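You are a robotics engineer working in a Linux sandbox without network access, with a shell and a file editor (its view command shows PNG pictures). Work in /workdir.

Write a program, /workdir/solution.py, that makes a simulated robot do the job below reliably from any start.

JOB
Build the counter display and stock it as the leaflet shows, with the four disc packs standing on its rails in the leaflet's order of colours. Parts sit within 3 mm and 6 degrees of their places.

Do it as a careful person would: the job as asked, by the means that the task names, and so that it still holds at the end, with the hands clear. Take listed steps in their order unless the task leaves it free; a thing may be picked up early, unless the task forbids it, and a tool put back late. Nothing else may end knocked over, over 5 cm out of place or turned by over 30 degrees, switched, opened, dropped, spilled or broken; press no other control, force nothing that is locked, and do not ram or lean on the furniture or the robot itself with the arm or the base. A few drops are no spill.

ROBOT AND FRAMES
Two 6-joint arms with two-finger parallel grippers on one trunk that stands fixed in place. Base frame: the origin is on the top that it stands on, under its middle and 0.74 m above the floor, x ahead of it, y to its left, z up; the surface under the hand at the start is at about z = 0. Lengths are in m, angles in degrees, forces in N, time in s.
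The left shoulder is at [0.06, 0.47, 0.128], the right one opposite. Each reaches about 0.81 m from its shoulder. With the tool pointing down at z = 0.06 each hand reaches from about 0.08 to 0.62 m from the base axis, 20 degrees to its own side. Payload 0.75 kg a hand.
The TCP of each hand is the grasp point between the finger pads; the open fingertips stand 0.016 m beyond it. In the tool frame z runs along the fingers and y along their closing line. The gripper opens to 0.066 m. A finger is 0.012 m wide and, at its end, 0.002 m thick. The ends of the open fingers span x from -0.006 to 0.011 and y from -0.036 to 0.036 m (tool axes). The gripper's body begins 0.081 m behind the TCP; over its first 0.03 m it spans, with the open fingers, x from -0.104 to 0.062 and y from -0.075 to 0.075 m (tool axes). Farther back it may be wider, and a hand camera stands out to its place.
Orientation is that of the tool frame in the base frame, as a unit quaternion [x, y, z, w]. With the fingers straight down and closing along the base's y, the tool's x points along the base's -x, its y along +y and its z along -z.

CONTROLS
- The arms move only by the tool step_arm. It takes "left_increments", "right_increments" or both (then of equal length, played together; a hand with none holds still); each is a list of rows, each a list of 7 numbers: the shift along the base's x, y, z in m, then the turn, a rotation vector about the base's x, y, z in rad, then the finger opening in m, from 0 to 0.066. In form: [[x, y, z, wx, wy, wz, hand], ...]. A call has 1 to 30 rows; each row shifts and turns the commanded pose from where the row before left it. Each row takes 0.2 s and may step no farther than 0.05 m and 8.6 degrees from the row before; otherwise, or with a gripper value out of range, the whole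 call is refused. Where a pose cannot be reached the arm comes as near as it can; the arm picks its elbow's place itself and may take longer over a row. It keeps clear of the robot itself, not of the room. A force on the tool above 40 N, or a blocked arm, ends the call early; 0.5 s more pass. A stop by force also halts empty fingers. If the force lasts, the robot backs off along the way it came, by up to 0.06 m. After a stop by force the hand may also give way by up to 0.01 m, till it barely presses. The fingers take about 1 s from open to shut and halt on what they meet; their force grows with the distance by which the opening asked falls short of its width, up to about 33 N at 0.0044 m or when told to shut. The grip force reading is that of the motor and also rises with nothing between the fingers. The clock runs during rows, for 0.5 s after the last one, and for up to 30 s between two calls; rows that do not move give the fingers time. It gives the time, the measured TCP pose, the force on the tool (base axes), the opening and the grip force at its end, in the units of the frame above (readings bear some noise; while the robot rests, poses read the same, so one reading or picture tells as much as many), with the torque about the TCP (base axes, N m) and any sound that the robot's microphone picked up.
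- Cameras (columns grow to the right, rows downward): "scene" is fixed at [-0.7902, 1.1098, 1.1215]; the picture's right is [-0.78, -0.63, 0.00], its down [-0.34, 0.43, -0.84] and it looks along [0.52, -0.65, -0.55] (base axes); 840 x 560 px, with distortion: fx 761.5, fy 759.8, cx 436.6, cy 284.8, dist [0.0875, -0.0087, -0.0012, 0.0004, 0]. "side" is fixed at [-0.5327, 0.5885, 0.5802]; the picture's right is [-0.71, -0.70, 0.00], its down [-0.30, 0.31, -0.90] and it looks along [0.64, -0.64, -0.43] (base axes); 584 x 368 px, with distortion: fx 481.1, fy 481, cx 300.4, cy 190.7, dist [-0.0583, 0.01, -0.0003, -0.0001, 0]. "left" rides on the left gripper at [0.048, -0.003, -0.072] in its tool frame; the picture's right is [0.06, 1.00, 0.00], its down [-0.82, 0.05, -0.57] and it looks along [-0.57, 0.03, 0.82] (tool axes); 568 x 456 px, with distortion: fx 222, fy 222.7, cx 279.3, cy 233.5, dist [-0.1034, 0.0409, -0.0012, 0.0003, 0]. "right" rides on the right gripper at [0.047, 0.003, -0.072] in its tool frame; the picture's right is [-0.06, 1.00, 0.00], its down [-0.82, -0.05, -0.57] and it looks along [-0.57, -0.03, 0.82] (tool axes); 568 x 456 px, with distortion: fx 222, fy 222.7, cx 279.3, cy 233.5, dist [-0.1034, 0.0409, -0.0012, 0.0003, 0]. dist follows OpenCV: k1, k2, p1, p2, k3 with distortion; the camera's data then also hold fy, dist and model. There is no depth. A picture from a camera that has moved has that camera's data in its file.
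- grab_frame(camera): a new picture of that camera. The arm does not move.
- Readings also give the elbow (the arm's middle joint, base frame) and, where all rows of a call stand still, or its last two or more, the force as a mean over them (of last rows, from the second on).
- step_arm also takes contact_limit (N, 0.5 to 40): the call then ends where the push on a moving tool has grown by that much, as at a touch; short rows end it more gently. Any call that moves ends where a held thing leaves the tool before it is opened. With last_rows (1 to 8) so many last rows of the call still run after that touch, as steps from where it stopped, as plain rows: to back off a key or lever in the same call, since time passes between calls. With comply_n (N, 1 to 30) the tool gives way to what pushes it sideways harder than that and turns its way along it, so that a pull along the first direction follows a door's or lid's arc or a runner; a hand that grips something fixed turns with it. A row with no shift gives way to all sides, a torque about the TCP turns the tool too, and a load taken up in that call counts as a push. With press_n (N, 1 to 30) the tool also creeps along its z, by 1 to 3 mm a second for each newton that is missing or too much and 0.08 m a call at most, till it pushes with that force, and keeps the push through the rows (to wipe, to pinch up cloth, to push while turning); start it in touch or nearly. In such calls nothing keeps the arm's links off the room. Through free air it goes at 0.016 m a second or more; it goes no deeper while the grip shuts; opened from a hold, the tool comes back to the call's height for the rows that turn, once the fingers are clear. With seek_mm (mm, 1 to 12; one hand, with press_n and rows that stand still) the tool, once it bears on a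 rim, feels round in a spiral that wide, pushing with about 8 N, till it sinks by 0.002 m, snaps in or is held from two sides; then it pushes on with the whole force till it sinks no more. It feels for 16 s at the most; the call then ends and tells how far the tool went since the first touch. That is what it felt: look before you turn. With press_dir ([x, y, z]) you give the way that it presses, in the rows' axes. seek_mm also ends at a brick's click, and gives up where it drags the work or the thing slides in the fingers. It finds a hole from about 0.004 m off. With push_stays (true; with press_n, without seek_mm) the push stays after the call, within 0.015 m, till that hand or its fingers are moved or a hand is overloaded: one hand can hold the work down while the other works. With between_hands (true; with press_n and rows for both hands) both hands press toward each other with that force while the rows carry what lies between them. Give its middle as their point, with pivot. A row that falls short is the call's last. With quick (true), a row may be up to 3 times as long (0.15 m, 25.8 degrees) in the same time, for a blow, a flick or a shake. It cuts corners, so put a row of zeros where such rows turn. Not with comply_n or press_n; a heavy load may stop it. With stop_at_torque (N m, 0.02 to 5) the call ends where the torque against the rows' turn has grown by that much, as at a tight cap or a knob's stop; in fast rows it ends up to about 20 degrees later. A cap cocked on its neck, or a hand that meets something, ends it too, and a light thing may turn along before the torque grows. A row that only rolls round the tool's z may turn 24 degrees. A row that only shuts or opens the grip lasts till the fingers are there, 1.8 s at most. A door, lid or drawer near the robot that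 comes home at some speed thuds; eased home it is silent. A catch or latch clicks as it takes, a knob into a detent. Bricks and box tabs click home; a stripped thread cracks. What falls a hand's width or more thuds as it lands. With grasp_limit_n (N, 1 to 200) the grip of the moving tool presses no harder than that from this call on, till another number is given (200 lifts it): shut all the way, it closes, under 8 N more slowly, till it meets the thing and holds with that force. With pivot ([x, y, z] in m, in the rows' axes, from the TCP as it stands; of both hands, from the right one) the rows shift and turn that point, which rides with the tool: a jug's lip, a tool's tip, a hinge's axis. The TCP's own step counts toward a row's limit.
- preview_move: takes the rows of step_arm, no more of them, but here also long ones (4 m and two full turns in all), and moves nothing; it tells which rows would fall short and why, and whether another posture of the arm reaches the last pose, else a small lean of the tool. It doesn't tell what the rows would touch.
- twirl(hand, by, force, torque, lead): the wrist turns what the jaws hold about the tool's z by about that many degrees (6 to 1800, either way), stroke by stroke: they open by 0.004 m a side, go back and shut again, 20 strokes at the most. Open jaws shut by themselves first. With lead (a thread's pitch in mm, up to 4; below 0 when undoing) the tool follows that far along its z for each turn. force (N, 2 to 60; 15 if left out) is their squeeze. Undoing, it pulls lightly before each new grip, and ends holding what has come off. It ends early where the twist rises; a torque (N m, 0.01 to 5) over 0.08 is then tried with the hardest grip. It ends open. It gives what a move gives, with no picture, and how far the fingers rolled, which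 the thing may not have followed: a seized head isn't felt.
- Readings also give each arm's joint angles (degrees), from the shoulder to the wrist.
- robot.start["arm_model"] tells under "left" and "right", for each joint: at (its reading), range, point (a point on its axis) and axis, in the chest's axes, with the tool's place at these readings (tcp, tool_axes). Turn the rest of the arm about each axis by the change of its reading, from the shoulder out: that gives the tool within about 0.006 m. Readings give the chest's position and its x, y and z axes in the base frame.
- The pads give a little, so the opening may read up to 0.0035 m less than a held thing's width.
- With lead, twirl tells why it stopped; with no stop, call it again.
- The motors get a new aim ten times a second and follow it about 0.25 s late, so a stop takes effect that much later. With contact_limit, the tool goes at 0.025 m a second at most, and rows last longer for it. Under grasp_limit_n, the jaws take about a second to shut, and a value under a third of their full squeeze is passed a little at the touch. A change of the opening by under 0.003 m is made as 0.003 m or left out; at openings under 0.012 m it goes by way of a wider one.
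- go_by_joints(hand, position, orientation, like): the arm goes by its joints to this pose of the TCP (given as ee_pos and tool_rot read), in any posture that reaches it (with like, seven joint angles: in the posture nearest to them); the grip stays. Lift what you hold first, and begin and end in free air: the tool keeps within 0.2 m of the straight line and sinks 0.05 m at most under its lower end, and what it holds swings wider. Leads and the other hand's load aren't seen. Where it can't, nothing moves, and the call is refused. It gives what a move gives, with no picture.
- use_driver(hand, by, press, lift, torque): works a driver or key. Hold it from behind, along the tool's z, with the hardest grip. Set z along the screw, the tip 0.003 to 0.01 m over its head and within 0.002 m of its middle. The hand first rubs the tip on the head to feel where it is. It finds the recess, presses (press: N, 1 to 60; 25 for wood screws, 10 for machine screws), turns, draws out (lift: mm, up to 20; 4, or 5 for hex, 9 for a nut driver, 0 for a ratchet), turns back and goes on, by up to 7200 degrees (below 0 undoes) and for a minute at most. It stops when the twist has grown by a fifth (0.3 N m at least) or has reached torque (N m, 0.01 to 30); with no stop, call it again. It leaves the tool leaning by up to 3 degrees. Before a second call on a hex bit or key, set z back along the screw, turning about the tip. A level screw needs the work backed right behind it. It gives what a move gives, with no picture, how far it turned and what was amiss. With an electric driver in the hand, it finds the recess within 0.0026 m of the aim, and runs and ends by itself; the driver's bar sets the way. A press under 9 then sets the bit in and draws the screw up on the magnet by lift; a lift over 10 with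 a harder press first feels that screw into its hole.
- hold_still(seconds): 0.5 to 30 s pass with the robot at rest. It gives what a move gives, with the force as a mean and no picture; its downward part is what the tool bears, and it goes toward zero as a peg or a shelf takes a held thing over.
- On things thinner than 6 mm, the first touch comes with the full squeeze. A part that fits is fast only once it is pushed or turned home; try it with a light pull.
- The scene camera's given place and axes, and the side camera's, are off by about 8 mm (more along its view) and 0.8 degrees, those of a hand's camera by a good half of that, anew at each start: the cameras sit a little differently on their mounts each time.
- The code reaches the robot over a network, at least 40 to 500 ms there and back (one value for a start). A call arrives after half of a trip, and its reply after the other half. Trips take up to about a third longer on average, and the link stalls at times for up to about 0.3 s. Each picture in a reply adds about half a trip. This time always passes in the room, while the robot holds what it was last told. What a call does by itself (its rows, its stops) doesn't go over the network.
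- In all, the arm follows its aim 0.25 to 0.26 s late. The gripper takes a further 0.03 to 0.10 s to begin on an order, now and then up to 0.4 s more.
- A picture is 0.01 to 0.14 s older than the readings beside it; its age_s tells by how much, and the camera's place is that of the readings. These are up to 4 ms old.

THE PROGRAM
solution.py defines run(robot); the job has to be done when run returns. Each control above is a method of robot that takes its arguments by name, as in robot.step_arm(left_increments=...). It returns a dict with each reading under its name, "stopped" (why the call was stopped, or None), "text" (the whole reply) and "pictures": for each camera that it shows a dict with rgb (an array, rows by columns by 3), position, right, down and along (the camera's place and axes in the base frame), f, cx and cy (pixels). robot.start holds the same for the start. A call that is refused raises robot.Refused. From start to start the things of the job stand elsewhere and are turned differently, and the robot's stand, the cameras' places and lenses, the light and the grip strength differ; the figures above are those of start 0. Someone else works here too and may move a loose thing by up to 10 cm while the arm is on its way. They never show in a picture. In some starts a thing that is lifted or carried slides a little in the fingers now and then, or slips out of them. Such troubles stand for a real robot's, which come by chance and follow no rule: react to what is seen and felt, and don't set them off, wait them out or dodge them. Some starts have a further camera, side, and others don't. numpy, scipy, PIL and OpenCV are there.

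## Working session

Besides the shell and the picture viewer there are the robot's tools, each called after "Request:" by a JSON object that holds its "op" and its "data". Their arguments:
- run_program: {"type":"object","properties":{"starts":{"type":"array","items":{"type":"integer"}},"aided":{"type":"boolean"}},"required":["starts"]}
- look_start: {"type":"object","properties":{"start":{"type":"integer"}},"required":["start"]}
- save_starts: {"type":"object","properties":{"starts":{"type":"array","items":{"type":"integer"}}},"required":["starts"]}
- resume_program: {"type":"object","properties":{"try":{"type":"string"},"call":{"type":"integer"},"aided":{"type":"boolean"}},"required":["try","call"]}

Start 0 reads:
clock: 0.0
left_ee_pos: [0.3478, 0.0533, 0.2137]
left_tool_rot: [0.005, 1.0, 0.01, -0.007]
left_force: [-0.4, -1.5, 0.2]
left_moment: [0.04, 0.03, 0.01]
left_opening: 0.066
left_grip_force: 0.0
left_joint angles: [55.3, 34.7, 0.0, 41.3, 0.1, 105.4, 54.8]
left_elbow: [0.1851, 0.2889, 0.341]
right_ee_pos: [0.3082, -0.1724, 0.2568]
right_tool_rot: [-0.003, 1.0, -0.008, -0.006]
right_force: [-0.2, 0.1, -0.6]
right_moment: [-0.02, -0.02, -0.02]
right_opening: 0.066
right_grip_force: 0.0
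right_joint angles: [50.2, 6.7, 0.0, 76.1, 0.0, 98.4, 49.8]
right_elbow: [0.1201, -0.3981, 0.419]
chest position: [0.0001, -0.0, 0.128]
chest axes: [[1.0, -0.0002, 0.0], [0.0002, 1.0, 0.0], [0.0, 0.0, 1.0]]
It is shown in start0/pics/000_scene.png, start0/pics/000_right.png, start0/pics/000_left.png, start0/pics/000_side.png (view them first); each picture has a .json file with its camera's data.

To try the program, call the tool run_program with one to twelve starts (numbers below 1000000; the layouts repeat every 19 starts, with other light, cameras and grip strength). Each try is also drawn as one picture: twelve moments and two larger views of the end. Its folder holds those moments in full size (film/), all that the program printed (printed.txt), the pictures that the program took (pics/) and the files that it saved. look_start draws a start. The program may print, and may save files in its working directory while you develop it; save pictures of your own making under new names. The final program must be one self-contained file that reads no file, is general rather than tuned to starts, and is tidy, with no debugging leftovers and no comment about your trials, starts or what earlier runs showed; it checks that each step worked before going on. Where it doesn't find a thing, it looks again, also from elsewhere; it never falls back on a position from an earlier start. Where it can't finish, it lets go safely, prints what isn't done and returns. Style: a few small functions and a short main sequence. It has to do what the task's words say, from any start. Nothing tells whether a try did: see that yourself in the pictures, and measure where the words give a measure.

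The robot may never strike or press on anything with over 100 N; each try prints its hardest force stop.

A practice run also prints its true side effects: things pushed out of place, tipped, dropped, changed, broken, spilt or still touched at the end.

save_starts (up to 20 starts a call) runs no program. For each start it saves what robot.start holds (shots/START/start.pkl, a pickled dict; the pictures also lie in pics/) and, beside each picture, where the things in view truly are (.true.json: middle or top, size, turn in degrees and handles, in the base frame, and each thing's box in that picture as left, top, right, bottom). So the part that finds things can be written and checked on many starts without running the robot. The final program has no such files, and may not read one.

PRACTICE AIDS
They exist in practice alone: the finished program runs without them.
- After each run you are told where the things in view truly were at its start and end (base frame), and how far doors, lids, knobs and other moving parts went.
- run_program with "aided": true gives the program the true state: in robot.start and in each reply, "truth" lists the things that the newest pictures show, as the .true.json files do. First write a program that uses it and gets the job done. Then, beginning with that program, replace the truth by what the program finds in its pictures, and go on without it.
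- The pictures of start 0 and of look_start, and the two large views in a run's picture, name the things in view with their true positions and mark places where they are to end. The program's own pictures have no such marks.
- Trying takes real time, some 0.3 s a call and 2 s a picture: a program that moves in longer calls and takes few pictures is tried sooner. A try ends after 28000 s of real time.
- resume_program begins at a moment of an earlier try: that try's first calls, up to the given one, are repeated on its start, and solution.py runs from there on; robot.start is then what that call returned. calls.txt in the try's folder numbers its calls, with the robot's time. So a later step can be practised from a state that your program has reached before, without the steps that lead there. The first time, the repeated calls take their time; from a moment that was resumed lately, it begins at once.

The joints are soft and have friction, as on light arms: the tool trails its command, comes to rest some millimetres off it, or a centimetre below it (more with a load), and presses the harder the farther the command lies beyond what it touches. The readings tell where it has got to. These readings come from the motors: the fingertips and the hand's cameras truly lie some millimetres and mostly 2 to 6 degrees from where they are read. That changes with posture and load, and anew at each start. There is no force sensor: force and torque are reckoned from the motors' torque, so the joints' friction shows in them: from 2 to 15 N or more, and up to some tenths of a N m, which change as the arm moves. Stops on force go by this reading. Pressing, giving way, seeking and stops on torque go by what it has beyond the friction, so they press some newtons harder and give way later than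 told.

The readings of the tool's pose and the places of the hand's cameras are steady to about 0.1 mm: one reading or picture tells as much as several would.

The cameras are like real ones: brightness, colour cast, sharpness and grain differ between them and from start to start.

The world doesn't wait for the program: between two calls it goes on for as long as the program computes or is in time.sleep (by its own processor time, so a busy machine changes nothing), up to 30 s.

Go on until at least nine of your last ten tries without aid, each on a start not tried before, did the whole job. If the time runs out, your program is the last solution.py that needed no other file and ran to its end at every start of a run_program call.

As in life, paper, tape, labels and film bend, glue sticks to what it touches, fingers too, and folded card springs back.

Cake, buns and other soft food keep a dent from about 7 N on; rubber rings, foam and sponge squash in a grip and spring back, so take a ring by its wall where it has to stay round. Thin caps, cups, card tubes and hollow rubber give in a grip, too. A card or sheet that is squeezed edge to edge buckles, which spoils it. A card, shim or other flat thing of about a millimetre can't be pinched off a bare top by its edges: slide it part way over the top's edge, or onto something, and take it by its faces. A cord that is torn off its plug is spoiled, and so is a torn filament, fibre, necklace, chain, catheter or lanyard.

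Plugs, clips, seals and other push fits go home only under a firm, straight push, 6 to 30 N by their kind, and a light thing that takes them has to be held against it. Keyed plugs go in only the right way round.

```bash
cd /workdir; ls -laR . | head -50; nproc; free -g; python3 -V; python3 -c "import cv2, scipy, numpy; print(cv2.__version__, scipy.__version__, numpy.__version__)"; pip list 2>/dev/null
```

```text
.:
total 16
drwxr-xr-x  4 agent agent 4096 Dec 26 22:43 .
drwxr-xr-x 22 root  root  4096 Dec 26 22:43 ..
drwxr-xr-x  2 agent agent 4096 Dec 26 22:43 pics
drwxr-xr-x  3 agent agent 4096 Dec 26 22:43 start0

./pics:
total 8
drwxr-xr-x 2 agent agent 4096 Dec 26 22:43 .
drwxr-xr-x 4 agent agent 4096 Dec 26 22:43 ..

./start0:
total 12
drwxr-xr-x 3 agent agent 4096 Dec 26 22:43 .
drwxr-xr-x 4 agent agent 4096 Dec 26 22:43 ..
drwxr-xr-x 2 agent agent 4096 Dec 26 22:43 pics

./start0/pics:
total 1768
drwxr-xr-x 2 agent agent   4096 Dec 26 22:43 .
drwxr-xr-x 3 agent agent   4096 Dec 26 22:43 ..
-rw-r--r-- 1 agent agent    276 Jan  1  1970 000_left.json
-rw-r--r-- 1 agent agent 356785 Jan  1  1970 000_left.png
-rw-r--r-- 1 agent agent    279 Jan  1  1970 000_right.json
-rw-r--r-- 1 agent agent 393372 Jan  1  1970 000_right.png
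-rw-r--r-- 1 agent agent    279 Jan  1  1970 000_scene.json
-rw-r--r-- 1 agent agent 673025 Jan  1  1970 000_scene.png
-rw-r--r-- 1 agent agent    278 Jan  1  1970 000_side.json
-rw-r--r-- 1 agent agent 348465 Jan  1  1970 000_side.png
2
               total        used        free      shared  buff/cache   available
Mem:               3           0           3           0           0           3
Swap:              0           0           0
Python 3.13.15
4.12.0 1.16.1 2.3.5
```

View /workdir/start0/pics/000_scene.png

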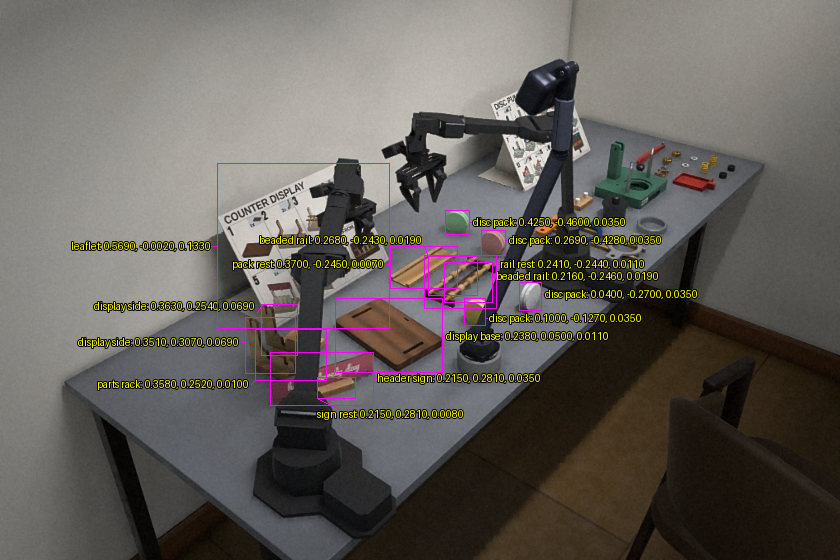

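View /workdir/start0/pics/000_right.png

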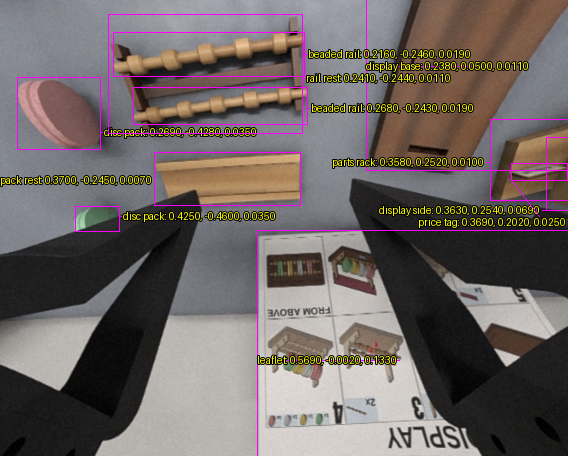

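View /workdir/start0/pics/000_left.png

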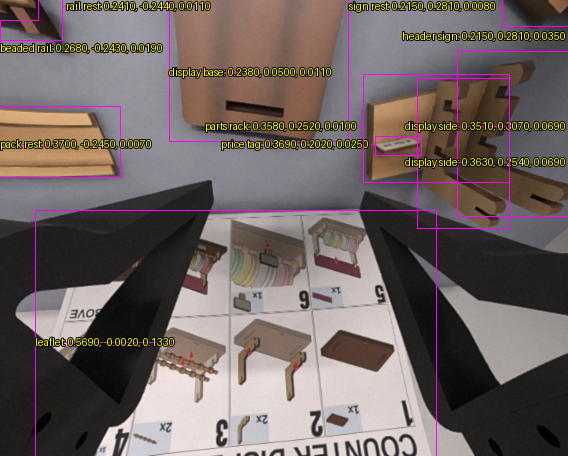

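View /workdir/start0/pics/000_side.png

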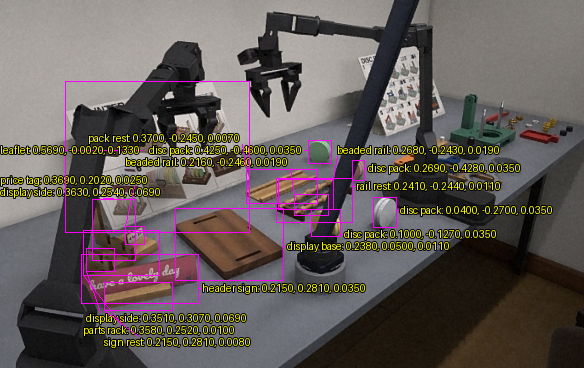

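Request:
{"op": "save_starts", "data": {"starts": [0,1,2,3,4,5,6,7,8,9,10,11,12,13,14,15,16,17,18]}}

```text
shots/0: start.pkl, pics/000_scene.true.json, pics/000_right.true.json, pics/000_left.true.json, pics/000_side.true.json
shots/1: start.pkl, pics/000_scene.true.json, pics/000_right.true.json, pics/000_left.true.json, pics/000_side.true.json
shots/2: start.pkl, pics/000_scene.true.json, pics/000_right.true.json, pics/000_left.true.json, pics/000_side.true.json
shots/3: start.pkl, pics/000_scene.true.json, pics/000_right.true.json, pics/000_left.true.json, pics/000_side.true.json
shots/4: start.pkl, pics/000_scene.true.json, pics/000_right.true.json, pics/000_left.true.json, pics/000_side.true.json
shots/5: start.pkl, pics/000_scene.true.json, pics/000_right.true.json, pics/000_left.true.json, pics/000_side.true.json
shots/6: start.pkl, pics/000_scene.true.json, pics/000_right.true.json, pics/000_left.true.json, pics/000_side.true.json
shots/7: start.pkl, pics/000_scene.true.json, pics/000_right.true.json, pics/000_left.true.json, pics/000_side.true.json
shots/8: start.pkl, pics/000_scene.true.json, pics/000_right.true.json, pics/000_left.true.json, pics/000_side.true.json
shots/9: start.pkl, pics/000_scene.true.json, pics/000_right.true.json, pics/000_left.true.json, pics/000_side.true.json
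shots/10: start.pkl, pics/000_scene.true.json, pics/000_right.true.json, pics/000_left.true.json, pics/000_side.true.json
shots/11: start.pkl, pics/000_scene.true.json, pics/000_right.true.json, pics/000_left.true.json, pics/000_side.true.json
shots/12: start.pkl, pics/000_scene.true.json, pics/000_right.true.json, pics/000_left.true.json, pics/000_side.true.json
shots/13: start.pkl, pics/000_scene.true.json, pics/000_right.true.json, pics/000_left.true.json, pics/000_side.true.json
shots/14: start.pkl, pics/000_scene.true.json, pics/000_right.true.json, pics/000_left.true.json, pics/000_side.true.json
shots/15: start.pkl, pics/000_scene.true.json, pics/000_right.true.json, pics/000_left.true.json, pics/000_side.true.json
shots/16: start.pkl, pics/000_scene.true.json, pics/000_right.true.json, pics/000_left.true.json, pics/000_side.true.json
shots/17: start.pkl, pics/000_scene.true.json, pics/000_right.true.json, pics/000_left.true.json, pics/000_side.true.json
shots/18: start.pkl, pics/000_scene.true.json, pics/000_right.true.json, pics/000_left.true.json, pics/000_side.true.json
```

```bash
cd /workdir; cat start0/pics/*.json; ls -R shots | head -40
```

```text
{"position": [0.3007, 0.0494, 0.285], "right": [-0.0491, 0.9986, 0.0205], "down": [0.8254, 0.0291, 0.5638], "along": [0.5624, 0.0446, -0.8256], "f": 222.0, "cx": 279.3, "cy": 233.5, "fy": 222.7, "dist": [-0.1034, 0.0409, -0.0012, 0.0003, 0], "model": "radial", "age_s": 0.038}{"position": [0.2628, -0.1686, 0.3278], "right": [0.0551, 0.9984, -0.015], "down": [0.8245, -0.0371, 0.5647], "along": [0.5632, -0.0434, -0.8251], "f": 222.0, "cx": 279.3, "cy": 233.5, "fy": 222.7, "dist": [-0.1034, 0.0409, -0.0012, 0.0003, 0], "model": "radial", "age_s": 0.029}{"position": [-0.7902, 1.1098, 1.1215], "right": [-0.7792, -0.6268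, 0.0], "down": [-0.3448, 0.4286, -0.8351], "along": [0.5235, -0.6507, -0.5501], "f": 761.5, "cx": 436.6, "cy": 284.8, "fy": 759.8, "dist": [0.0875, -0.0087, -0.0012, 0.0004, 0], "model": "radial", "age_s": 0.049}{"position": [-0.5327, 0.5885, 0.5802], "right": [-0.7109, -0.7033, 0.0], "down": [-0.3019, 0.3052, -0.9031], "along": [0.6351, -0.6421, -0.4293], "f": 481.1, "cx": 300.4, "cy": 190.7, "fy": 481.0, "dist": [-0.0583, 0.01, -0.0003, -0.0001, 0], "model": "radial", "age_s": 0.087}shots:
0
1
10
11
12
13
14
15
16
17
18
2
3
4
5
6
7
8
9

shots/0:
pics
start.pkl

shots/0/pics:
000_left.json
000_left.png
000_left.true.json
000_right.json
000_right.png
000_right.true.json
000_scene.json
000_scene.png
000_scene.true.json
000_side.json
000_side.png
000_side.true.json

shots/1:
```

```bash
cd /workdir; cat shots/0/pics/000_scene.true.json; echo; echo; cat shots/0/pics/000_left.true.json; echo; python3 -c "
import pickle
d=pickle.load(open('shots/0/start.pkl','rb'))
for k,v in d.items():
    if k=='pictures':
        for c,p in v.items(): print(c,{a:(b if a!='rgb' else b.shape) for a,b in p.items()})
    else: print(k,':',v)
"
```

```text
{"time_s": 0.0, "things": [{"name": "display base", "centre": [0.238, 0.05, 0.011], "size": [0.24, 0.145, 0.022], "yaw": -8.0, "tilt": 0, "foot_top_z": [0.0, 0.022], "box": [335, 298, 442, 372]}, {"name": "display side", "centre": [0.351, 0.307, 0.069], "size": [0.009, 0.12, 0.127], "yaw": -78.0, "tilt": 0, "foot_top_z": [0.005, 0.132], "box": [245, 317, 295, 373]}, {"name": "display side", "centre": [0.363, 0.254, 0.069], "size": [0.009, 0.12, 0.127], "yaw": -78.0, "tilt": 0, "foot_top_z": [0.005, 0.132], "box": [261, 304, 297, 355]}, {"name": "price tag", "centre": [0.369, 0.202, 0.025], "size": [0.044, 0.004, 0.041], "yaw": -78.0, "tilt":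 0, "foot_top_z": [0.005, 0.046]}, {"name": "header sign", "centre": [0.215, 0.281, 0.035], "size": [0.23, 0.004, 0.06], "yaw": -114.0, "tilt": 0, "foot_top_z": [0.005, 0.065], "box": [270, 352, 373, 405]}, {"name": "beaded rail", "centre": [0.216, -0.246, 0.019], "size": [0.22, 0.018, 0.018], "yaw": -86.0, "tilt": 11, "foot_top_z": [0.008, 0.029], "box": [444, 262, 492, 302]}, {"name": "beaded rail", "centre": [0.268, -0.243, 0.019], "size": [0.22, 0.018, 0.018], "yaw": -86.0, "tilt": 11, "foot_top_z": [0.008, 0.029], "box": [428, 256, 477, 295]}, {"name": "disc pack", "centre": [0.269, -0.428, 0.035], "size": [0.02, 0.07, 0.07], "yaw": -85.0, "tilt": 0, "foot_top_z": [0.0, 0.07], "box": [481, 230, 505, 255]}, {"name": "disc pack", "centre": [0.04, -0.27, 0.035], "size": [0.02, 0.07, 0.07], "yaw": 2.0, "tilt": 0, "foot_top_z": [0.0, 0.07], "box": [519, 282, 541, 310]}, {"name": "disc pack", "centre": [0.1, -0.127, 0.035], "size": [0.02, 0.07, 0.07], "yaw": -86.0, "tilt": 0, "foot_top_z": [0.0, 0.07], "box": [464, 298, 485, 325]}, {"name": "disc pack", "centre": [0.425, -0.46, 0.035], "size": [0.02, 0.07, 0.07], "yaw": -72.0, "tilt": 0, "foot_top_z": [0.0, 0.07], "box": [445, 210, 469, 234]}, {"name": "leaflet", "centre": [0.569, -0.002, 0.133], "size": [0.42, 0.193, 0.265], "yaw": -90.0, "tilt": 0, "foot_top_z": [0.0, 0.265], "box": [217, 163, 389, 328]}, {"name": "rail rest", "centre": [0.241, -0.244, 0.011], "size": [0.208, 0.09, 0.022], "yaw": -86.0, "tilt": 0, "foot_top_z": [0.0, 0.022], "box": [424, 255, 496, 308]}, {"name": "pack rest", "centre": [0.37, -0.245, 0.007], "size": [0.21, 0.068, 0.013], "yaw": -90.0, "tilt": 0, "foot_top_z": [0.0, 0.013], "box": [390, 246, 457, 288]}, {"name": "parts rack", "centre": [0.358, 0.252, 0.01], "size": [0.15, 0.09, 0.02], "yaw":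 -78.0, "tilt": 0, "foot_top_z": [0.0, 0.02], "box": [255, 329, 326, 380]}, {"name": "sign rest", "centre": [0.215, 0.281, 0.008], "size": [0.12, 0.05, 0.016], "yaw": -114.0, "tilt": 0, "foot_top_z": [0.0, 0.016], "box": [317, 377, 355, 398]}]}

{"time_s": 0.0, "things": [{"name": "display base", "centre": [0.238, 0.05, 0.011], "size": [0.24, 0.145, 0.022], "yaw": -8.0, "tilt": 0, "foot_top_z": [0.0, 0.022], "box": [169, -1, 348, 141]}, {"name": "display side", "centre": [0.351, 0.307, 0.069], "size": [0.009, 0.12, 0.127], "yaw": -78.0, "tilt": 0, "foot_top_z": [0.005, 0.132], "box": [457, 51, 594, 216]}, {"name": "display side", "centre": [0.363, 0.254, 0.069], "size": [0.009, 0.12, 0.127], "yaw": -78.0, "tilt": 0, "foot_top_z": [0.005, 0.132], "box": [417, 78, 509, 228]}, {"name": "price tag", "centre": [0.369, 0.202, 0.025], "size": [0.044, 0.004, 0.041], "yaw": -78.0, "tilt": 0, "foot_top_z": [0.005, 0.046], "box": [375, 136, 421, 155]}, {"name": "header sign", "centre": [0.215, 0.281, 0.035], "size": [0.23, 0.004, 0.06], "yaw": -114.0, "tilt": 0, "foot_top_z": [0.005, 0.065], "box": [590, -40, 620, -4]}, {"name": "beaded rail", "centre": [0.216, -0.246, 0.019], "size": [0.22, 0.018, 0.018], "yaw": -86.0, "tilt": 11, "foot_top_z": [0.008, 0.029]}, {"name": "beaded rail", "centre": [0.268, -0.243, 0.019], "size": [0.22, 0.018, 0.018], "yaw": -86.0, "tilt": 11, "foot_top_z": [0.008, 0.029], "box": [-60, -39, 38, 20]}, {"name": "disc pack", "centre": [0.269, -0.428, 0.035], "size": [0.02, 0.07, 0.07], "yaw": -85.0, "tilt": 0, "foot_top_z": [0.0, 0.07]}, {"name": "disc pack", "centre": [0.04, -0.27, 0.035], "size": [0.02, 0.07, 0.07], "yaw": 2.0, "tilt": 0, "foot_top_z": [0.0, 0.07]}, {"name": "disc pack", "centre": [0.1, -0.127, 0.035], "size": [0.02, 0.07, 0.07], "yaw":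 -86.0, "tilt": 0, "foot_top_z": [0.0, 0.07]}, {"name": "disc pack", "centre": [0.425, -0.46, 0.035], "size": [0.02, 0.07, 0.07], "yaw": -72.0, "tilt": 0, "foot_top_z": [0.0, 0.07]}, {"name": "leaflet", "centre": [0.569, -0.002, 0.133], "size": [0.42, 0.193, 0.265], "yaw": -90.0, "tilt": 0, "foot_top_z": [0.0, 0.265], "box": [35, 210, 436, 480]}, {"name": "rail rest", "centre": [0.241, -0.244, 0.011], "size": [0.208, 0.09, 0.022], "yaw": -86.0, "tilt": 0, "foot_top_z": [0.0, 0.022], "box": [-4, -24, 62, 40]}, {"name": "pack rest", "centre": [0.37, -0.245, 0.007], "size": [0.21, 0.068, 0.013], "yaw": -90.0, "tilt": 0, "foot_top_z": [0.0, 0.013], "box": [-25, 106, 120, 177]}, {"name": "parts rack", "centre": [0.358, 0.252, 0.01], "size": [0.15, 0.09, 0.02], "yaw": -78.0, "tilt": 0, "foot_top_z": [0.0, 0.02], "box": [363, 74, 509, 182]}, {"name": "sign rest", "centre": [0.215, 0.281, 0.008], "size": [0.12, 0.05, 0.016], "yaw": -114.0, "tilt": 0, "foot_top_z": [0.0, 0.016], "box": [502, -37, 609, 26]}]}
stopped : None
text : clock: 0.0
left_ee_pos: [0.3478, 0.0533, 0.2137]
left_tool_rot: [0.005, 1.0, 0.01, -0.007]
left_force: [-0.4, -1.5, 0.2]
left_moment: [0.04, 0.03, 0.01]
left_opening: 0.066
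left_grip_force: 0.0
left_joint angles: [55.3, 34.7, 0.0, 41.3, 0.1, 105.4, 54.8]
left_elbow: [0.1851, 0.2889, 0.341]
right_ee_pos: [0.3082, -0.1724, 0.2568]
right_tool_rot: [-0.003, 1.0, -0.008, -0.006]
right_force: [-0.2, 0.1, -0.6]
right_moment: [-0.02, -0.02, -0.02]
right_opening: 0.066
right_grip_force: 0.0
right_joint angles: [50.2, 6.7, 0.0, 76.1, 0.0, 98.4, 49.8]
right_elbow: [0.1201, -0.3981, 0.419]
chest position: [0.0001, -0.0, 0.128]
chest axes: [[1.0, -0.0002, 0.0], [0.0002, 1.0, 0.0], [0.0, 0.0, 1.0]]
clock : 0.0
left_ee_pos : [0.3478, 0.0533, 0.2137]
left_tool_rot : [0.005, 1.0, 0.01, -0.007]
left_force : [-0.4, -1.5, 0.2]
left_moment : [0.04, 0.03, 0.01]
left_opening : 0.066
left_grip_force : 0.0
left_joint angles : [55.3, 34.7, 0.0, 41.3, 0.1, 105.4, 54.8]
left_elbow : [0.1851, 0.2889, 0.341]
right_ee_pos : [0.3082, -0.1724, 0.2568]
right_tool_rot : [-0.003, 1.0, -0.008, -0.006]
right_force : [-0.2, 0.1, -0.6]
right_moment : [-0.02, -0.02, -0.02]
right_opening : 0.066
right_grip_force : 0.0
right_joint angles : [50.2, 6.7, 0.0, 76.1, 0.0, 98.4, 49.8]
right_elbow : [0.1201, -0.3981, 0.419]
chest position : [0.0001, -0.0, 0.128]
chest axes : [[1.0, -0.0002, 0.0], [0.0002, 1.0, 0.0], [0.0, 0.0, 1.0]]
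scene {'position': array([-0.7902,  1.1098,  1.1215]), 'right': array([-0.7792, -0.6268,  0.    ]), 'down': array([-0.3448,  0.4286, -0.8351]), 'along': array([ 0.5235, -0.6507, -0.5501]), 'f': 761.5, 'cx': 436.6, 'cy': 284.8, 'fy': 759.8, 'dist': array([ 0.0875, -0.0087, -0.0012,  0.0004,  0.    ]), 'model': 'radial', 'age_s': 0.049, 'rgb': (560, 840, 3)}
right {'position': array([ 0.2628, -0.1686,  0.3278]), 'right': array([ 0.0551,  0.9984, -0.015 ]), 'down': array([ 0.8245, -0.0371,  0.5647]), 'along': array([ 0.5632, -0.0434, -0.8251]), 'f': 222.0, 'cx': 279.3, 'cy': 233.5, 'fy': 222.7, 'dist': array([-0.1034,  0.0409, -0.0012,  0.0003,  0.    ]), 'model': 'radial', 'age_s': 0.029, 'rgb': (456, 568, 3)}
left {'position': array([0.3007, 0.0494, 0.285 ]), 'right': array([-0.0491,  0.9986,  0.0205]), 'down': array([0.8254, 0.0291, 0.5638]), 'along': array([ 0.5624,  0.0446, -0.8256]), 'f': 222.0, 'cx': 279.3, 'cy': 233.5, 'fy': 222.7, 'dist': array([-0.1034,  0.0409, -0.0012,  0.0003,  0.    ]), 'model': 'radial', 'age_s': 0.038, 'rgb': (456, 568, 3)}
side {'position': array([-0.5327,  0.5885,  0.5802]), 'right': array([-0.7109, -0.7033,  0.    ]), 'down': array([-0.3019,  0.3052, -0.9031]), 'along': array([ 0.6351, -0.6421, -0.4293]), 'f': 481.1, 'cx': 300.4, 'cy': 190.7, 'fy': 481.0, 'dist': array([-0.0583,  0.01  , -0.0003, -0.0001,  0.    ]), 'model': 'radial', 'age_s': 0.087, 'rgb': (368, 584, 3)}
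arm_model : {'left': {'at': [55.35, 34.73, 0.0, 41.26, 0.09, 105.37, 54.76], 'range': [[-175.0, 175.0], [-104.0, 70.0], [0.0, 0.0], [2.0, 178.0], [-175.0, 175.0], [-105.0, 126.0], [-175.0, 175.0]], 'point': [[0.06, 0.47, -0.048], [0.06, 0.47, 0.0], [0.06, 0.47, 0.0], [0.185, 0.2891, 0.2127], [0.2954, 0.1295, 0.2611], [0.3505, 0.0497, 0.2853], [0.349, 0.0517, 0.1806]], 'axis': [[0.0, 0.0, -1.0], [0.8226, 0.5686, 0.0], [0.0, 0.0, 0.0], [0.8226, 0.5686, 0.0], [-0.5517, 0.7981, -0.2421], [0.8228, 0.5683, -0.0016], [0.0147, -0.0186, 0.9997]], 'slides': [False, False, False, False, False, False, False], 'tcp': [0.3477, 0.0534, 0.0856], 'tool_axes': [[-0.9999, 0.0096, 0.0141], [0.0099, 0.9998, 0.0184], [-0.0139, 0.0186, -0.9997]]}, 'right': {'at': [50.17, 6.69, 0.0, 76.12, 0.01, 98.37, 49.82], 'range': [[-175.0, 175.0], [-104.0, 70.0], [0.0, 0.0], [2.0, 178.0], [-175.0, 175.0], [-105.0, 126.0], [-175.0, 175.0]], 'point': [[0.06, -0.47, -0.048], [0.06, -0.47, 0.0], [0.06, -0.47, 0.0], [0.1203, -0.3977, 0.2911], [0.2474, -0.2454, 0.3161], [0.3109, -0.1692, 0.3286], [0.3095, -0.1708, 0.2239]], 'axis': [[0.0, 0.0, 1.0], [-0.7679, 0.6405, 0.0], [0.0, 0.0, 0.0], [-0.7679, 0.6405, 0.0], [0.6355, 0.7619, 0.1251], [-0.7679, 0.6405, 0.0002], [-0.0133, -0.0157, -0.9998]], 'slides': [False, False, False, False, False, False, False], 'tcp': [0.3083, -0.1723, 0.1289], 'tool_axes': [[-0.9999, -0.0052, 0.0126], [-0.0054, 0.9999, -0.0156], [-0.0125, -0.0157, -0.9998]]}}
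```

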